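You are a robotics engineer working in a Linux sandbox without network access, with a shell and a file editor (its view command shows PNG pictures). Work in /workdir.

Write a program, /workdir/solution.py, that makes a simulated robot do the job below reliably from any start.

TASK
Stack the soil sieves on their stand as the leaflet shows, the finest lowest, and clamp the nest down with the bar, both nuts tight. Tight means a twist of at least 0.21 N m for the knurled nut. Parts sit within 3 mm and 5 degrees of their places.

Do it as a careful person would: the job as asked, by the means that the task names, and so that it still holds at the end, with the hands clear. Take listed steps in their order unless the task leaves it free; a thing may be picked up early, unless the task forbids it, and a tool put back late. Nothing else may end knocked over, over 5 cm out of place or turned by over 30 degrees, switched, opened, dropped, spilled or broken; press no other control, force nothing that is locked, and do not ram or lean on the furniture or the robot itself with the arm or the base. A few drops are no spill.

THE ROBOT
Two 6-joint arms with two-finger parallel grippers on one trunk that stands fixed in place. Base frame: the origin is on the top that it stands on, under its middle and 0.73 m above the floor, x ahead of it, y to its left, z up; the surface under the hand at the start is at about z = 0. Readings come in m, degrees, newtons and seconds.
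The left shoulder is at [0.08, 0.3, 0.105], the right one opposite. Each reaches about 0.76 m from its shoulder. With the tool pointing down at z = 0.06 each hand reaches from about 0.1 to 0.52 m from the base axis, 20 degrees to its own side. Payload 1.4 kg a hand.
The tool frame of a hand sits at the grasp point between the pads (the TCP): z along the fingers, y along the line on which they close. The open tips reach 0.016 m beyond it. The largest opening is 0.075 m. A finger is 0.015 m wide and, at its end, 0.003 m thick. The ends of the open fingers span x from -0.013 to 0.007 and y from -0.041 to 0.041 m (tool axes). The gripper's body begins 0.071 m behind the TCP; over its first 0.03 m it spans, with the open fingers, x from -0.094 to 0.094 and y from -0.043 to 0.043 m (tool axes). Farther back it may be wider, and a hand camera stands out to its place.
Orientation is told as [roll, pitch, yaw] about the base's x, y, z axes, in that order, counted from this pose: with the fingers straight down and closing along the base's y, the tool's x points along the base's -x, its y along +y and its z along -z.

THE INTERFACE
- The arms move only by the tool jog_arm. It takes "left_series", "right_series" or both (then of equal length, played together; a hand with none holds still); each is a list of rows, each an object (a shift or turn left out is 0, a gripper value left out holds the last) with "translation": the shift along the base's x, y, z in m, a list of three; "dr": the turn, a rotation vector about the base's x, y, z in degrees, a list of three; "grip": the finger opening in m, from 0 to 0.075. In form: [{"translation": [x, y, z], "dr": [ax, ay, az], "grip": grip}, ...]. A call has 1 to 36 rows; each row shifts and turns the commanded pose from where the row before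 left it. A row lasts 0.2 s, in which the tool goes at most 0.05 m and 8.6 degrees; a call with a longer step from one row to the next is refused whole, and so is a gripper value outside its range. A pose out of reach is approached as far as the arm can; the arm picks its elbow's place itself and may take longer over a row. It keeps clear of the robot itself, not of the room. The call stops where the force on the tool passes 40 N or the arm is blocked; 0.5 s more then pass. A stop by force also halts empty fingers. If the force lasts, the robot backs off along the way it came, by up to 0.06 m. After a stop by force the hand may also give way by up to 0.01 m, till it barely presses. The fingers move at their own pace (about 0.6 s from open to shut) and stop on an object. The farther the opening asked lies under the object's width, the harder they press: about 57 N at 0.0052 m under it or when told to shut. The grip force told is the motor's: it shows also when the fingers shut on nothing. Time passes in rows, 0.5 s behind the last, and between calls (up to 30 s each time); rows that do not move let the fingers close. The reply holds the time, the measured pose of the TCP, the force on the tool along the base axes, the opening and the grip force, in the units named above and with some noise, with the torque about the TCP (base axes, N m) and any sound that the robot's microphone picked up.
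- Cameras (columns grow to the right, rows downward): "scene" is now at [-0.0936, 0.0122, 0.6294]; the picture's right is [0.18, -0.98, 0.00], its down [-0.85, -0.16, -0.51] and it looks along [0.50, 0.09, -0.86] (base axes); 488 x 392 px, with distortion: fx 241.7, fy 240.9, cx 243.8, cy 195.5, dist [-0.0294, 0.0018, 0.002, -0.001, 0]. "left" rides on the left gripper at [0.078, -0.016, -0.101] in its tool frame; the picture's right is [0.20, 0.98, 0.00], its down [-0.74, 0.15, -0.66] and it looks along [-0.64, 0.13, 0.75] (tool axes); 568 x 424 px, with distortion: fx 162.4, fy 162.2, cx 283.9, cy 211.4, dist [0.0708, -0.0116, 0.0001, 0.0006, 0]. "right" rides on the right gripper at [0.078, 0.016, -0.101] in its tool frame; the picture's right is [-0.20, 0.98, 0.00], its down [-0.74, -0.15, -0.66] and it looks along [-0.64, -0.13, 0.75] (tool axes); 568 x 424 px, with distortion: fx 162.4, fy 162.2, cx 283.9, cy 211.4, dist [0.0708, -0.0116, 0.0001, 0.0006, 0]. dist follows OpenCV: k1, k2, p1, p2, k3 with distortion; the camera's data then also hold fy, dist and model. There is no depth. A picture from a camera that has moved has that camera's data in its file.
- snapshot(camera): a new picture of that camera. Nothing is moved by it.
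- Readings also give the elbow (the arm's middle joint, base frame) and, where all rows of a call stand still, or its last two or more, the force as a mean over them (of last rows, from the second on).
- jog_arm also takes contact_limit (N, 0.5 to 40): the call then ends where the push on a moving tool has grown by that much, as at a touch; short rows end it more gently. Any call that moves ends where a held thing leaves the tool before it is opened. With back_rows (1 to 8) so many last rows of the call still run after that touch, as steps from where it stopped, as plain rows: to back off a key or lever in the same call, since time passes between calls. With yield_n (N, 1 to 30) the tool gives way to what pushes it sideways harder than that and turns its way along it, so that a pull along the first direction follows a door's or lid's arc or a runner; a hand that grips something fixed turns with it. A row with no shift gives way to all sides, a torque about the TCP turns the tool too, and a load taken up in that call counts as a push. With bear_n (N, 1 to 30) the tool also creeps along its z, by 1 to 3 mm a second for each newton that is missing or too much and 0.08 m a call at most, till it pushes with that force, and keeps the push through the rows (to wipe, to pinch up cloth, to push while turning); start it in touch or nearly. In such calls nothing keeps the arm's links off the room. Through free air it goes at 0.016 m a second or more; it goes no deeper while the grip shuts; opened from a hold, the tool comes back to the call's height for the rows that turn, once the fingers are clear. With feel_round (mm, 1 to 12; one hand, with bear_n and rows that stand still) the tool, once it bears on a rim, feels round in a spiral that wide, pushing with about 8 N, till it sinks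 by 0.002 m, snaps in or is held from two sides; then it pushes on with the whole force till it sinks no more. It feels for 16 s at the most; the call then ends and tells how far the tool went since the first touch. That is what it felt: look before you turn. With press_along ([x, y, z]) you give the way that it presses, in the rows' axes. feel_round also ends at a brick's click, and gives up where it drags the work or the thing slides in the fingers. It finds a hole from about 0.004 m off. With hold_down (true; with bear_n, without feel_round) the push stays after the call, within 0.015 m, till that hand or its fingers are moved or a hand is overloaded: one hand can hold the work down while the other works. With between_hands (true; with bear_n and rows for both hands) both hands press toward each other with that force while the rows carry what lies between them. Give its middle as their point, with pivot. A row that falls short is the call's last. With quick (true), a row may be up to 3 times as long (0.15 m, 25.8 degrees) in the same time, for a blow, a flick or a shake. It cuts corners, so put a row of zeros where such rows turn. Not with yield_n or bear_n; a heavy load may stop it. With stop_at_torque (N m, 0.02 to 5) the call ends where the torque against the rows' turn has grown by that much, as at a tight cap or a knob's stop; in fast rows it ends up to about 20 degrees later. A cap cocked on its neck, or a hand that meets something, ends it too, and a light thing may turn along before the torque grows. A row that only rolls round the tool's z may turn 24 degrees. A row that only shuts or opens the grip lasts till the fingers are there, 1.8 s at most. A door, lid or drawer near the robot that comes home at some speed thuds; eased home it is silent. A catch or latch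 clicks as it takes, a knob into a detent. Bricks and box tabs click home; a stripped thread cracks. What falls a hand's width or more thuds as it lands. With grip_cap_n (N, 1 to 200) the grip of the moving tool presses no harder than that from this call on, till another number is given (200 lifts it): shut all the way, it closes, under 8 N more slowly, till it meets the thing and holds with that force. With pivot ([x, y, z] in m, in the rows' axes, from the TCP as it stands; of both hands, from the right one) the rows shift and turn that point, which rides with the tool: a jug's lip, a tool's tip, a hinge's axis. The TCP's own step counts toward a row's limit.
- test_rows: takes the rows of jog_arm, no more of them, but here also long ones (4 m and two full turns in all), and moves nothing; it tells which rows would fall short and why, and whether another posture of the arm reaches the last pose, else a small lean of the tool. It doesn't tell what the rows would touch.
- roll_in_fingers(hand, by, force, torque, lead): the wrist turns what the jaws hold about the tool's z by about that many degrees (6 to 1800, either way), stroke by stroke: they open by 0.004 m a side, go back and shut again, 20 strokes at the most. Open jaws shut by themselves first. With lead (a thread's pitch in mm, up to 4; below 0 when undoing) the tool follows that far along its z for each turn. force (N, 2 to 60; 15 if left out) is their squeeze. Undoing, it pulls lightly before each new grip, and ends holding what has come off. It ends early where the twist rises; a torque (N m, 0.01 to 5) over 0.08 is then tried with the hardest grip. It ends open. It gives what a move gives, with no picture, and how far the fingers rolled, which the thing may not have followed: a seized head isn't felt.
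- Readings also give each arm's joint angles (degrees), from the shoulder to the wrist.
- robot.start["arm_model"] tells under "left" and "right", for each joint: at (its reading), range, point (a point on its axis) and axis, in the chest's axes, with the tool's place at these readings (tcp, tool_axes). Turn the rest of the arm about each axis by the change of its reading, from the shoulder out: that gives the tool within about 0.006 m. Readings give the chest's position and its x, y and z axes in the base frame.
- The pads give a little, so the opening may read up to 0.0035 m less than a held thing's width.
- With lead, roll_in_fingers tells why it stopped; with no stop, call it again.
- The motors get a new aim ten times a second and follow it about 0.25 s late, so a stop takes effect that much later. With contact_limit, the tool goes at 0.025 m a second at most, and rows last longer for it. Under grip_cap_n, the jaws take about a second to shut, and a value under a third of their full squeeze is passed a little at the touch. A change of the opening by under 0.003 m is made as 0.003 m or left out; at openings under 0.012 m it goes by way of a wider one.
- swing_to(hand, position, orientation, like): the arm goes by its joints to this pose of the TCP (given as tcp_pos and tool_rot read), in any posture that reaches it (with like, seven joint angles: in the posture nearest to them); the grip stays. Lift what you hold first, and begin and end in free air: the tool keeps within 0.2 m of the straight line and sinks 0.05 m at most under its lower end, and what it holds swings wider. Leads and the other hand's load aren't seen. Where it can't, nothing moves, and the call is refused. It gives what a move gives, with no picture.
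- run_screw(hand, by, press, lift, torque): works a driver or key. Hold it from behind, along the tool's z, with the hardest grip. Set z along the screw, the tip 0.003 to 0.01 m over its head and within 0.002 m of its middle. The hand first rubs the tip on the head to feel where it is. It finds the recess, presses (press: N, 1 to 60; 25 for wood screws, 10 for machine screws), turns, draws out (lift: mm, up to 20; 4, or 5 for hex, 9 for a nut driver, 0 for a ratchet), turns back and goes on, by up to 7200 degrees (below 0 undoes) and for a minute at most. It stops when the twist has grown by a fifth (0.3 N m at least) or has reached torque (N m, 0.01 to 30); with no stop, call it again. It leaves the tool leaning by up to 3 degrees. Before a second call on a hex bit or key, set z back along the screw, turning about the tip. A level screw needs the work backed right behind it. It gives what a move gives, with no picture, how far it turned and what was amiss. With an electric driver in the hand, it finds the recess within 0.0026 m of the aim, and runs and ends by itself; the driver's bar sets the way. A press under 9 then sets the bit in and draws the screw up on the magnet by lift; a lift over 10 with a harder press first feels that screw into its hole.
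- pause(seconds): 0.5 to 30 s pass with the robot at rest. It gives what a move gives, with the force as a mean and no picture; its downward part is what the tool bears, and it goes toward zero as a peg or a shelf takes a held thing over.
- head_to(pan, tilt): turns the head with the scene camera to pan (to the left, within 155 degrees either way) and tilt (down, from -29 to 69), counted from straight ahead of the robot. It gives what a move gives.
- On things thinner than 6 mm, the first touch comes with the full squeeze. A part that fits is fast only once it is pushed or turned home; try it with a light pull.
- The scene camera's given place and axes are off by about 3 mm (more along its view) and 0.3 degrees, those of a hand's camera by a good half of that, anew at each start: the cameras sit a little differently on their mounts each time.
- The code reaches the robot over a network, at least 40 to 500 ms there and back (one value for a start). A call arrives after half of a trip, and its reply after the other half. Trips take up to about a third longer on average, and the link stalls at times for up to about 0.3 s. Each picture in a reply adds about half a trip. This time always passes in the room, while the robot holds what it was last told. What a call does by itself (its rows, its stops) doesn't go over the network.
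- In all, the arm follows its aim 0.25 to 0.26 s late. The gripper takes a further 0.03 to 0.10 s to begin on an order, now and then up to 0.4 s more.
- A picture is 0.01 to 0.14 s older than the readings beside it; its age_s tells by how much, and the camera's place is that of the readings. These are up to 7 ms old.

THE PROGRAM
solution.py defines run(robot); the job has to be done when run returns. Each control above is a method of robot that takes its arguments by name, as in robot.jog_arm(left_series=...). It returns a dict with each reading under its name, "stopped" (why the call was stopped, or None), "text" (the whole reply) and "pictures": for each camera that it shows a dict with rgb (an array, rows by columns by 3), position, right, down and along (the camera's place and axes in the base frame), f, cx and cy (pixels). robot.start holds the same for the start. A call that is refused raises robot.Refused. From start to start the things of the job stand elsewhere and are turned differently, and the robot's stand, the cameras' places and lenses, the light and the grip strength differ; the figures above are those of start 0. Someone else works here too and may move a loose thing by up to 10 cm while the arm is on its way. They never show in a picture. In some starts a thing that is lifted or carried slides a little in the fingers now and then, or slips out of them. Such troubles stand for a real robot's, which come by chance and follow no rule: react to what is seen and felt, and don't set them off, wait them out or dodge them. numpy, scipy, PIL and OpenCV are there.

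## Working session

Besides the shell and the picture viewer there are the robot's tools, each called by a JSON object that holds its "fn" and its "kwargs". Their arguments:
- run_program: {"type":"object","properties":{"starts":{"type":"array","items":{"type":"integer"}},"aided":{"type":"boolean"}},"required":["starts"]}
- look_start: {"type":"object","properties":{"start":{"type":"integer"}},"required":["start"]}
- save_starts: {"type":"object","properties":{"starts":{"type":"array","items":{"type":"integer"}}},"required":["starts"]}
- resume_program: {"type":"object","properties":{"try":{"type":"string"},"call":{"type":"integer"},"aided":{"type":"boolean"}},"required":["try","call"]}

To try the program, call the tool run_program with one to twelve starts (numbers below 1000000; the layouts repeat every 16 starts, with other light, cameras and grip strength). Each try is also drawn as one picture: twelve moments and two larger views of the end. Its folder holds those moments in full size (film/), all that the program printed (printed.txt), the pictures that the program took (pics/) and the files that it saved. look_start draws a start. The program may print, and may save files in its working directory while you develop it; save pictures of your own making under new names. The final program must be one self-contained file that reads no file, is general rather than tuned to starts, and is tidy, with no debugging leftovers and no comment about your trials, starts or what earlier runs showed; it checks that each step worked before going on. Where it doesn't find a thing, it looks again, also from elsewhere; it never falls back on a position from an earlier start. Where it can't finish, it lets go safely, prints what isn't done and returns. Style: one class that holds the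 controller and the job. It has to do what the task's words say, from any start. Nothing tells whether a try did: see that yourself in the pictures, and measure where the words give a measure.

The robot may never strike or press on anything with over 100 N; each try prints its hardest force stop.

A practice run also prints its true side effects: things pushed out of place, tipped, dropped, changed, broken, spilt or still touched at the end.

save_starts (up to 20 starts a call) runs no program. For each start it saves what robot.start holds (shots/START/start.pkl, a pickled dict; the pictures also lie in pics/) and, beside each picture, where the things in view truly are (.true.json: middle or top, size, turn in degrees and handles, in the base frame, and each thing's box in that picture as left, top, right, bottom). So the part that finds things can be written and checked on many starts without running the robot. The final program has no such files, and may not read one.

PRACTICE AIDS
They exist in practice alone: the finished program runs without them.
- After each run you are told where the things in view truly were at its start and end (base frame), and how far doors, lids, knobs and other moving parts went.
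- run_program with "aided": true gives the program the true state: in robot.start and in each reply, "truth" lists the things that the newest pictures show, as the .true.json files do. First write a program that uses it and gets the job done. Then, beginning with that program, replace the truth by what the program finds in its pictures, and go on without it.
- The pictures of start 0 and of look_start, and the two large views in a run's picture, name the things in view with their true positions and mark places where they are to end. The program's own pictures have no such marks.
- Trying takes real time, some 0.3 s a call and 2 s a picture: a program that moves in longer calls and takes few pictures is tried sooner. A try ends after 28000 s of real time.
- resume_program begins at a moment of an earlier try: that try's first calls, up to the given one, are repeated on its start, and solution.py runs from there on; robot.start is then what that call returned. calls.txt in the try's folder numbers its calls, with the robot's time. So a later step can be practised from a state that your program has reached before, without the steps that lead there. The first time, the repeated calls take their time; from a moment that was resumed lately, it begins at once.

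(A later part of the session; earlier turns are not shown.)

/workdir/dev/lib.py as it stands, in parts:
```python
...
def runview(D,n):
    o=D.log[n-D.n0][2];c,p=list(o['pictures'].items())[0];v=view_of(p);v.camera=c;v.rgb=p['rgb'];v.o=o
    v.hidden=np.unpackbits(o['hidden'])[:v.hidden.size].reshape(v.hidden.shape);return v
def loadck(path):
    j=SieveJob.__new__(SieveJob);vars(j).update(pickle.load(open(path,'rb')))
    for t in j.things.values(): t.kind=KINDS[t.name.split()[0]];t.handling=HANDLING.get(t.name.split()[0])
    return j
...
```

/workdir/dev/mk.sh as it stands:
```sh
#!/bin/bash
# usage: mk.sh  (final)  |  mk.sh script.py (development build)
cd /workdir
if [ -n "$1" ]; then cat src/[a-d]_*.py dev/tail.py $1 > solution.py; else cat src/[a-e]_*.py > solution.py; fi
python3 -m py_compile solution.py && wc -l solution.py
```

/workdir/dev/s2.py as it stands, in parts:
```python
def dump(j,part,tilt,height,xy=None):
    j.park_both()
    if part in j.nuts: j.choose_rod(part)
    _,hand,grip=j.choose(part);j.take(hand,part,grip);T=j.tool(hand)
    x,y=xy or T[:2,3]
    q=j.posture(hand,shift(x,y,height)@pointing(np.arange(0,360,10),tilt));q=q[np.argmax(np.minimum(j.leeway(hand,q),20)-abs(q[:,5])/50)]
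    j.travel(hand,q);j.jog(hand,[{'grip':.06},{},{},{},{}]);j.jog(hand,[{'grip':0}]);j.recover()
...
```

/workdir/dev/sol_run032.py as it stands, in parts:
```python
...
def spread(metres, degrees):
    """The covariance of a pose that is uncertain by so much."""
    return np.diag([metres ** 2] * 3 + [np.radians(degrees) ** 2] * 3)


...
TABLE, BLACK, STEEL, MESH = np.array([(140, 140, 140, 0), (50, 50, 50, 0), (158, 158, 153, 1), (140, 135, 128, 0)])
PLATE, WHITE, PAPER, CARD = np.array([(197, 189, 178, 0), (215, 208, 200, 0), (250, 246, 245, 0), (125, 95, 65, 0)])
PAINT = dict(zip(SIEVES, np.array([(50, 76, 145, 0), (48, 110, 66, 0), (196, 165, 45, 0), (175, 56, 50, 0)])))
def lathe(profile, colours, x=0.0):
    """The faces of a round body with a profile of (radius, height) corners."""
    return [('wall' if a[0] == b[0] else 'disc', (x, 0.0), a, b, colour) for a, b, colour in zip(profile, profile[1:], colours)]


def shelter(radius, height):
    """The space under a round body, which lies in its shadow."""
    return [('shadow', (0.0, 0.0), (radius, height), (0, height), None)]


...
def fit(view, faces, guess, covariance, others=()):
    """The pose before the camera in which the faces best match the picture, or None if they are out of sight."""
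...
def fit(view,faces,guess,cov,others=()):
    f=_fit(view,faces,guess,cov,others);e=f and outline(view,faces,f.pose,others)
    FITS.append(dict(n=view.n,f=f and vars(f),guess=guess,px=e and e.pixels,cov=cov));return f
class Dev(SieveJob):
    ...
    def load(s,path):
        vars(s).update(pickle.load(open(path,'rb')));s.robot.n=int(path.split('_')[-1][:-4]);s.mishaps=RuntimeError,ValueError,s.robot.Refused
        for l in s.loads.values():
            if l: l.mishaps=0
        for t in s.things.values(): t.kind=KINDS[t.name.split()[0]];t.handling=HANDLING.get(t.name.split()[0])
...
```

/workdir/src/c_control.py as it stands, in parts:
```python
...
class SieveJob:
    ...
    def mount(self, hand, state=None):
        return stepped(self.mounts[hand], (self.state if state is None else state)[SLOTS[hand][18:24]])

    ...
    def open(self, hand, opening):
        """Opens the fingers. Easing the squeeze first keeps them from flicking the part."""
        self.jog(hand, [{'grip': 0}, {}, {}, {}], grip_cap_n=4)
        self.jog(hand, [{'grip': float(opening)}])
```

View /workdir/dev/sheet.png

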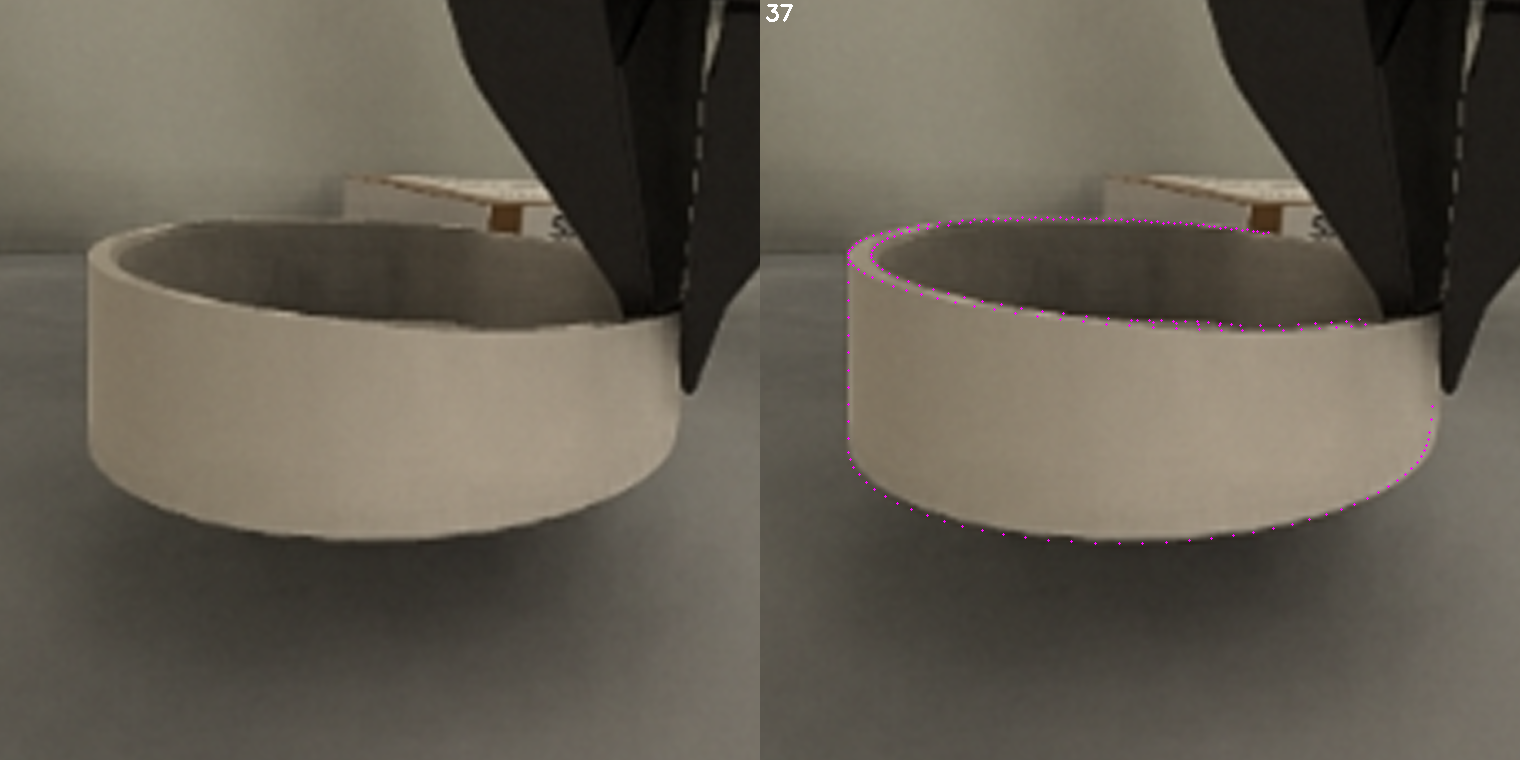

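```bash
cd /workdir && cat > dev/panfit.py <<'E'
exec(open('/workdir/dev/lib.py').read())
import os
if not os.path.exists('dev/panviews.pkl'):
    V=[]
    for d in sorted(glob.glob('/workdir/runs/032_start*')):
        D=Rec(**pickle.load(open(d+'/log.pkl','rb')))
        Fs=[F for F in D.fits if F.get('name')=='watch pan']
        for F in Fs[:3]:
            v=runview(D,F['n']);ck=sorted(glob.glob(d+'/ck_*.pkl'),key=lambda s:int(s.split('_')[-1][:-4]))[2];j=loadck(ck)
            del v.o;V.append((v,F['f']['pose'],j.mount(v.camera)))
    pickle.dump(V,open('dev/panviews.pkl','wb'))
V=pickle.load(open('dev/panviews.pkl','rb'))
def model(z0=0,r0=.05,R=.05,H=.03,ri=.0475):
    if r0<R: return lathe([(r0,0),(r0,z0),(R,z0),(R,H),(ri,H),(ri,.0045),(0,.0045)],[.92*WHITE,.9*WHITE,.92*WHITE,WHITE,1.05*WHITE,.84*WHITE])
    return lathe([(R,z0),(R,H),(ri,H),(ri,.0045),(0,.0045)],[.92*WHITE,WHITE,1.05*WHITE,.84*WHITE])
for k in eval(sys.argv[1]):
    f=model(**k);o=[]
    for v,P,M in V:
        r=fit(v,f,P,spread(.002,1.5));d=(M@r.pose)[:3,3]-(M@P)[:3,3];s=np.sign((M@P)[1,3])
        o.append([r.score,d[0]*1e3,d[1]*s*1e3,d[2]*1e3,(M@r.pose)[1,3]*s*1e3,r.evidence])
    print(k,np.mean(o,0).round(3),np.std(o,0).round(2))
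E
OMP_NUM_THREADS=1 python3 dev/panfit.py "[{},dict(z0=.0005),dict(z0=.001),dict(z0=.0015),dict(z0=.002),dict(z0=.001,ri=.047),dict(z0=.001,ri=.048)]"
```

```text
{} [  0.659  -0.217  -0.112  -0.094  49.735 190.302] [ 0.07  0.45  0.57  0.57  1.02 27.4 ]
{'z0': 0.0005} [  0.678   0.103  -0.569  -0.552  49.278 189.809] [ 0.08  0.37  0.47  0.57  0.88 27.08]
{'z0': 0.001} [  0.693   0.471  -1.041  -1.088  48.806 188.838] [ 0.08  0.36  0.45  0.58  0.76 27.04]
{'z0': 0.0015} [  0.7     0.823  -1.412  -1.508  48.435 188.63 ] [ 0.08  0.37  0.48  0.62  0.71 26.9 ]
{'z0': 0.002} [  0.697   1.17   -1.745  -1.916  48.102 188.348] [ 0.08  0.37  0.54  0.68  0.69 26.87]
{'z0': 0.001, 'ri': 0.047} [  0.662   0.342  -0.729  -0.795  49.118 198.586] [ 0.06  0.38  0.44  0.56  0.78 25.94]
{'z0': 0.001, 'ri': 0.048} [  0.691   0.493  -1.227  -1.141  48.62  174.045] [ 0.08  0.38  0.44  0.61  0.73 20.63]
```

```bash
cd /workdir && python3 - <<'E'
import json,glob
for s in (0,1,2):
  for t in json.load(open(f'shots/{s}/pics/000_scene.true.json'))['things']:
    if s==0 or 'pan' in t['name']: print(t['name'],t['centre'],t['size'])
E
```

```text
sieve stand [0.378, 0.066, 0.096] [0.2, 0.135, 0.191]
sieve pan [0.417, -0.164, 0.015] [0.1, 0.1, 0.03]
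blue sieve [0.183, 0.515, 0.018] [0.1, 0.1, 0.035]
green sieve [0.264, -0.362, 0.018] [0.1, 0.1, 0.035]
yellow sieve [0.407, 0.345, 0.018] [0.1, 0.1, 0.035]
red sieve [0.18, -0.127, 0.018] [0.1, 0.1, 0.035]
sieve lid [0.156, 0.194, 0.017] [0.1, 0.1, 0.033]
clamp bar [0.501, 0.517, 0.008] [0.192, 0.038, 0.016]
knurled nut [0.623, -0.271, 0.01] [0.032, 0.032, 0.02]
knurled nut [0.386, -0.397, 0.01] [0.032, 0.032, 0.02]
soil bag packet [0.64, -0.4, 0.025] [0.16, 0.11, 0.05]
sieve leaflet [0.624, 0.101, 0.133] [0.42, 0.193, 0.265]
sieve pan [0.43, -0.332, 0.015] [0.1, 0.1, 0.03]
sieve pan [0.416, -0.244, 0.015] [0.1, 0.1, 0.03]
```

```bash
cd /workdir && cat > dev/partfit.py <<'E'
exec(open('/workdir/dev/lib.py').read())
import os
if not os.path.exists('dev/partviews.pkl'):
    V=[]
    for d in sorted(glob.glob('/workdir/runs/032_start*')):
        D=Rec(**pickle.load(open(d+'/log.pkl','rb')));ck=sorted(glob.glob(d+'/ck_*.pkl'),key=lambda s:int(s.split('_')[-1][:-4]))[5];j=loadck(ck)
        for name,k in (('lid',0),('lid',1),('blue',0),('yellow',0),('red',0),('green',0)):
            F=[F for F in D.fits if F.get('name')=='watch '+name][k]
            v=runview(D,F['n']);del v.o,v.rgb;V.append((name,v,F['f']['pose'],j.mount(v.camera)))
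    pickle.dump(V,open('dev/partviews.pkl','wb'))
V=pickle.load(open('dev/partviews.pkl','rb'))
def model(name,z0=0,r0=.0443,S=.007,R=.05,H=.035,ri=.0474,T=.0108,rk=.0106,K=.0327):
    sp=[(r0,z0),(r0,S),(R,S)]
    if name=='lid': return lathe(sp+[(R,T),(rk,T),(rk,K),(0,K)],[WHITE,WHITE,.9*WHITE,WHITE,BLACK,BLACK])+shelter(.0499,S)
    p=PAINT[name];return lathe(sp+[(R,H),(ri,H),(ri,.0102),(.0432,.0102),(0,.0102)],[p,p,p,1.15*p,p,.62*p,MESH])+shelter(.0499,S)
for k in eval(sys.argv[2]):
    o=[]
    for name,v,P,M in V:
        if (name=='lid')!=(sys.argv[1]=='lid'): continue
        r=fit(v,model(name,**k),P,spread(.002,1.5));d=(M@r.pose)[:3,3]-(M@P)[:3,3];s=np.sign((M@P)[1,3]) if name!='lid' else 1;B=(M@P)[:3,2];fw=np.array([0,0,1])-B*B[2];fw/=norm(fw)
        o.append([r.score,d[1]*s*1e3,d@fw*1e3,d@B*1e3,(M@r.pose)[1,3]*s*1e3,r.evidence])
    print(k,np.mean(o,0).round(3),np.std(o,0).round(2))
E
export OMP_NUM_THREADS=1; python3 dev/partfit.py s "[{},dict(S=.0065),dict(S=.0075),dict(S=.008),dict(r0=.045),dict(r0=.0436),dict(z0=.0007),dict(ri=.047),dict(ri=.0478)]";  python3 dev/partfit.py lid "[{},dict(S=.0065),dict(S=.0075),dict(r0=.045),dict(r0=.0436),dict(z0=.0007),dict(T=.0112),dict(T=.0104),dict(rk=.0103),dict(rk=.0109),dict(K=.0332),dict(K=.0322)]"
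```

```text
{} [  0.788  -0.025  -0.042   0.052  48.892 266.42 ] [ 0.07  0.09  0.07  0.11  0.71 23.58]
{'S': 0.0065} [  0.791   0.173   0.253  -0.063  49.09  263.485] [ 0.06  0.12  0.12  0.1   0.71 23.27]
{'S': 0.0075} [  0.775  -0.245  -0.389   0.184  48.673 268.379] [ 0.07  0.19  0.17  0.16  0.75 23.99]
{'S': 0.008} [  0.753  -0.454  -0.686   0.307  48.463 270.328] [ 0.07  0.36  0.36  0.22  0.81 23.61]
{'r0': 0.045} [  0.764   0.117   0.148  -0.014  49.034 269.884] [ 0.06  0.2   0.21  0.16  0.74 24.38]
{'r0': 0.0436} [  0.793  -0.196  -0.283   0.138  48.722 261.525] [ 0.06  0.12  0.12  0.12  0.71 22.86]
{'z0': 0.0007} [  0.793  -0.202  -0.283   0.139  48.715 262.163] [ 0.06  0.12  0.12  0.12  0.71 22.89]
{'ri': 0.047} [  0.761   0.099   0.131  -0.073  49.016 265.424] [ 0.06  0.1   0.1   0.12  0.7  24.18]
{'ri': 0.0478} [  0.801  -0.173  -0.146   0.112  48.744 268.304] [ 0.07  0.1   0.1   0.12  0.72 22.8 ]
{} [  0.744   0.013  -0.043   0.011   0.46  147.528] [0.06 0.06 0.15 0.12 0.58 9.1 ]
{'S': 0.0065} [  0.761   0.018  -0.008  -0.001   0.465 137.623] [ 0.07  0.07  0.19  0.13  0.58 11.38]
{'S': 0.0075} [  0.725   0.018  -0.177   0.027   0.465 154.22 ] [0.06 0.06 0.17 0.13 0.58 7.03]
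{'r0': 0.045} [  0.721   0.017  -0.051   0.01    0.464 156.887] [0.05 0.06 0.15 0.11 0.58 6.97]
{'r0': 0.0436} [  0.786   0.021  -0.07    0.002   0.467 135.733] [ 0.07  0.06  0.16  0.13  0.58 11.52]
{'z0': 0.0007} [  0.788   0.021  -0.074   0.008   0.468 136.048] [ 0.07  0.06  0.17  0.13  0.58 11.17]
{'T': 0.0112} [  0.735   0.007  -0.038  -0.307   0.454 146.138] [0.06 0.08 0.21 0.17 0.58 9.43]
{'T': 0.0104} [  0.741   0.033  -0.121   0.342   0.48  149.103] [0.07 0.06 0.15 0.12 0.58 8.39]
{'rk': 0.0103} [  0.75    0.015  -0.068   0.024   0.462 147.559] [0.06 0.06 0.15 0.12 0.58 9.06]
{'rk': 0.0109} [  0.737   0.016  -0.043  -0.014   0.463 147.712] [0.06 0.06 0.16 0.12 0.58 9.04]
{'K': 0.0332} [  0.741   0.022  -0.016  -0.068   0.469 147.892] [0.07 0.06 0.14 0.12 0.58 8.8 ]
{'K': 0.0322} [  0.744   0.001  -0.08    0.125   0.448 147.241] [0.06 0.08 0.19 0.17 0.58 9.27]
```

```bash
cd /workdir && cp -r src dev/src_ctx7 && dev/mk.sh && awk 'length>125{print FILENAME":"FNR": "length}' src/*.py | wc -l; awk 'length>130{print FILENAME":"FNR": "length}' src/*.py; python3 -m pyflakes solution.py 2>&1 | head -3; python3 - <<'E'
import ast,re,collections
src=open('/workdir/solution.py').read();t=ast.parse(src)
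names=collections.Counter(re.findall(r'[A-Za-z_]\w*',src))
defs=[n.name for n in ast.walk(t) if isinstance(n,(ast.FunctionDef,ast.ClassDef))]+[n.id for n in ast.walk(t) if isinstance(n,ast.Name) and isinstance(n.ctx,ast.Store)]+[a.asname or a.name for n in ast.walk(t) if isinstance(n,(ast.Import,ast.ImportFrom)) for a in n.names]
print(sorted({d for d in defs if names[d]<2}))
for f in ast.walk(t):
    if isinstance(f,ast.FunctionDef):
        st={n.id for n in ast.walk(f) if isinstance(n,ast.Name) and isinstance(n.ctx,ast.Store)}|{a.arg for a in f.args.args};ld={n.id for n in ast.walk(f) if isinstance(n,ast.Name) and isinstance(n.ctx,ast.Load)}
        if st-ld-{'_','self'}: print(f.name,st-ld-{'_','self'})
E
cat dev/ed.py; cp dev/sol_run032.py solution.py
```

```text
1528 solution.py
19
src/a_model.py:240: 152
src/a_model.py:244: 160
src/b_vision.py:83: 134
src/b_vision.py:155: 131
src/b_vision.py:276: 131
src/c_control.py:203: 131
src/c_control.py:215: 137
src/c_control.py:368: 133
python3.13: No module named pyflakes
['__init__']
def edit(p,pairs):
    p='/workdir/'+p;s=open(p).read()
    for a,b in pairs:
        if isinstance(a,tuple):
            i=s.index(a[0]);k=s.index(a[1],i) if a[1] else len(s);s=s[:i]+b+s[k:]
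        else:
            assert s.count(a)==1,(s.count(a),a);s=s.replace(a,b)
    open(p,'w').write(s)
```

```bash
cd /workdir && awk 'length>120{print FILENAME":"FNR": "length}' src/*.py | wc -l; awk 'length>120{print substr(FILENAME,5,1) FNR":"$0}' src/*.py
```

```text
40
a148:               beads(((.02, 0, -.04, .035), (.075, 0, -.074, .035), 2), ((-.015, 0, -.074, .03), (.04, 0, -.074, .035), 2)))
a150:                     ((-.044, 0, -.105, .032), (-.044, 0, -.17, .035), 3), ((-.01, 0, -.12, .015), (.06, 0, -.115, .015), 4))
a162:    return np.vstack([finger, finger * [1, -1, 1, 1]]), np.vstack([HAND_SPHERES, [.088, -.018 * SIDE[hand], -.11, .023]])
a188:    return [('wall' if a[0] == b[0] else 'disc', (x, 0.0), a, b, colour) for a, b, colour in zip(profile, profile[1:], colours)]
a232:        {name: kind(lathe(sieve, [paint, paint, paint, 1.15 * paint, paint, .62 * paint, MESH]) + shelter(.0499, SPIGOT),
a238:                       [.92 * WHITE, WHITE, 1.05 * WHITE, .84 * WHITE]), [post(RIM_RADIUS, 0, .03)], fallen=[(.03, 0, 0, 180)]),
a240:                       [WHITE, WHITE, .9 * WHITE, WHITE, BLACK, BLACK]) + shelter(.0499, SPIGOT), [post(RIM_RADIUS, 0, .011), post(.0105, .011, .033)]),
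a242:        nut=kind(lathe([(.0087, 0), (.0087, .0065), (.0162, .0065), (.0162, NUT_HEIGHT), (.0042, NUT_HEIGHT), (0, NUT_HEIGHT)],
a243:                       [.9 * BLACK] * 4 + [.2 * BLACK]) + lathe([(.0087, 0), (.0044, 0), (0, 0)], [.9 * BLACK, .2 * BLACK]),
a244:                 [post(.016, .0065, NUT_HEIGHT), post(.0087, 0, .0065)], fallen=[(NUT_HEIGHT, 0, 0, 180), *((.0162, yaw, 0, 90) for yaw in range(0, 360, 24))]),
a246:                     [slab((-.003, -.21, 0), (.003, .21, .306)), (turn(Y, -30) @ shift(.16, 0, .12), np.array([.03, .21, .12]))],
a256:HANDLING = {name: Rec(aside=.0488, height=.031, opening=.026, width=.003, seat=PLATE_TOP + .023 + .028 * i, depth=SPIGOT)
b83:                        hit(depth, (depth < np.maximum(low, high).min(1)) & (entries[:, axis] == depth), colour, shade, number + axis)
b137:                np.vstack([places / ranges[:, None], rays(view, np.vstack([pixels + .6 * normals, pixels - .6 * normals]))]))
b143:    keep = (seen.depth[on] > ranges - .0006) & (seen.face[ahead] != seen.face[behind]) & (metal | (norm(change, axis=1) > 20))
b155:    profile = (sample(view.fine, edges.pixels[:, None] + offsets[:, None] * edges.normals[:, None]) * edges.change[:, None]).sum(2)
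b183:            pose = stepped(pose, np.linalg.solve(information + prior, slope.T @ (weight * miss) - prior @ gap(pose, guess)))
b186:               score=np.average(sure * np.exp(-(miss / tolerance) ** 2), weights=edges.weight), evidence=edges.weight.sum())
b274:            level = sum(cv2.matchTemplate(image[area][..., c], mask, cv2.TM_CCORR) ** 2 for c in range(3)) / (mask.sum() + 1)
b276:            pattern = contrast / np.sqrt((np.maximum(there - level, 0) + .02 * energy.sum() + 1e-6) * ((relief ** 2).sum() + 1e-6))
c6:ARM_ERRORS = np.r_[1, 1, 1.5, 2.5, 3.5, 4, [.08] * 3, [.12] * 3, [.5] * 6, [.0017] * 3, [.0035] * 3, .01, .01, .004, [.009] * 3]
c22:                                 slots=66 + 6 * i + np.arange(6), known=False, fallen=False, mounted=False, seated=False,
c40:        return frame(self.now[f'{hand}_tcp_pos'], Rotation.from_euler('xyz', self.now[f'{hand}_tool_rot'], degrees=True)) @ DOWN
c139:        pieces = [[(x, side * (half + y), z) for z, thickness, *edges in sections for x in edges for y in (0, thickness)]
c141:        pieces += [product((.01, -.097), (-.045, .045), (-.064, -.09)), product((-.015, -.05), (-.03, .03), (-.09, -.17))]
c165:        faces = thing.kind.faces + [face for part in parts for face in raised(part.kind.faces, *self.state[part.slots[:3]])]
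c192:            gain = self.covariance @ slopes.T @ inv(np.eye(6) + found.information @ (noise + slopes @ self.covariance @ slopes.T))
c203:        return sorted((each for each in found if view.camera == 'scene' or norm(each[1][:2] - eye[:2, 3]) < .4), reverse=True)[:20]
c207:        last, rests = self.state[thing.slots], [thing.kind.upright] + [[rest] for rest in thing.kind.fallen if thing.fallen]
c215:            if found and found.score > .5 and self.shows_well(view, thing, found) and merit + found.score - .003 * found.surprise > best:
c250:        near = [thing for thing in self.standing(but) if not thing.mounted and norm(self.pose(thing)[:3, 3] - place) < reach]
c356:        walls = [slab((-1, max([.46] + sides) + .13, 0), (1, 2, 1)), slab((-1, -2, 0), (1, min([-.46] + sides) - .16, 1))]
c368:        knots = [*arm_spheres(self.shoulder(other), theirs)[::2, :3], *carry(self.tool(other, theirs), [(0, 0, -.04), (0, 0, -.13)])]
c430:        poses, rows = [between(self.reading(hand), self.aims[hand], 2)[1], *forward(SHOULDER[hand], self.as_read(hand, path))], []
c446:        clock = np.cumsum(np.maximum(norm(steps[:, :3], axis=1) / pace, np.degrees(norm(steps[:, 3:], axis=1)) / (200 * pace)))
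d236:        self.follow(hand, self.posture(hand, self.seat(nut) @ turn(Z, turns) @ inv(self.hold(hand))), stop_at_torque=TWIST)
d244:        plans = sorted(product(SIDE, self.grips(part)), key=lambda plan: -self.stance_to_fit(plan[0], part, plan[1])[0])[:4]
d253:                    onward = max(self.stance(taker, part, place @ settled, regrip, HOVER, [part])[0] for taker, regrip in plans)
d326:                merit = max(self.stance(hand, part, way[-1], regrip, HOVER, [part])[0] for regrip in self.grips(part)[2::2])
d351:            return self.follow(hand, self.posture(hand, self.pose(nut) @ shift(z=-drop) @ turn(Z, yaw) @ grip), **options)
```

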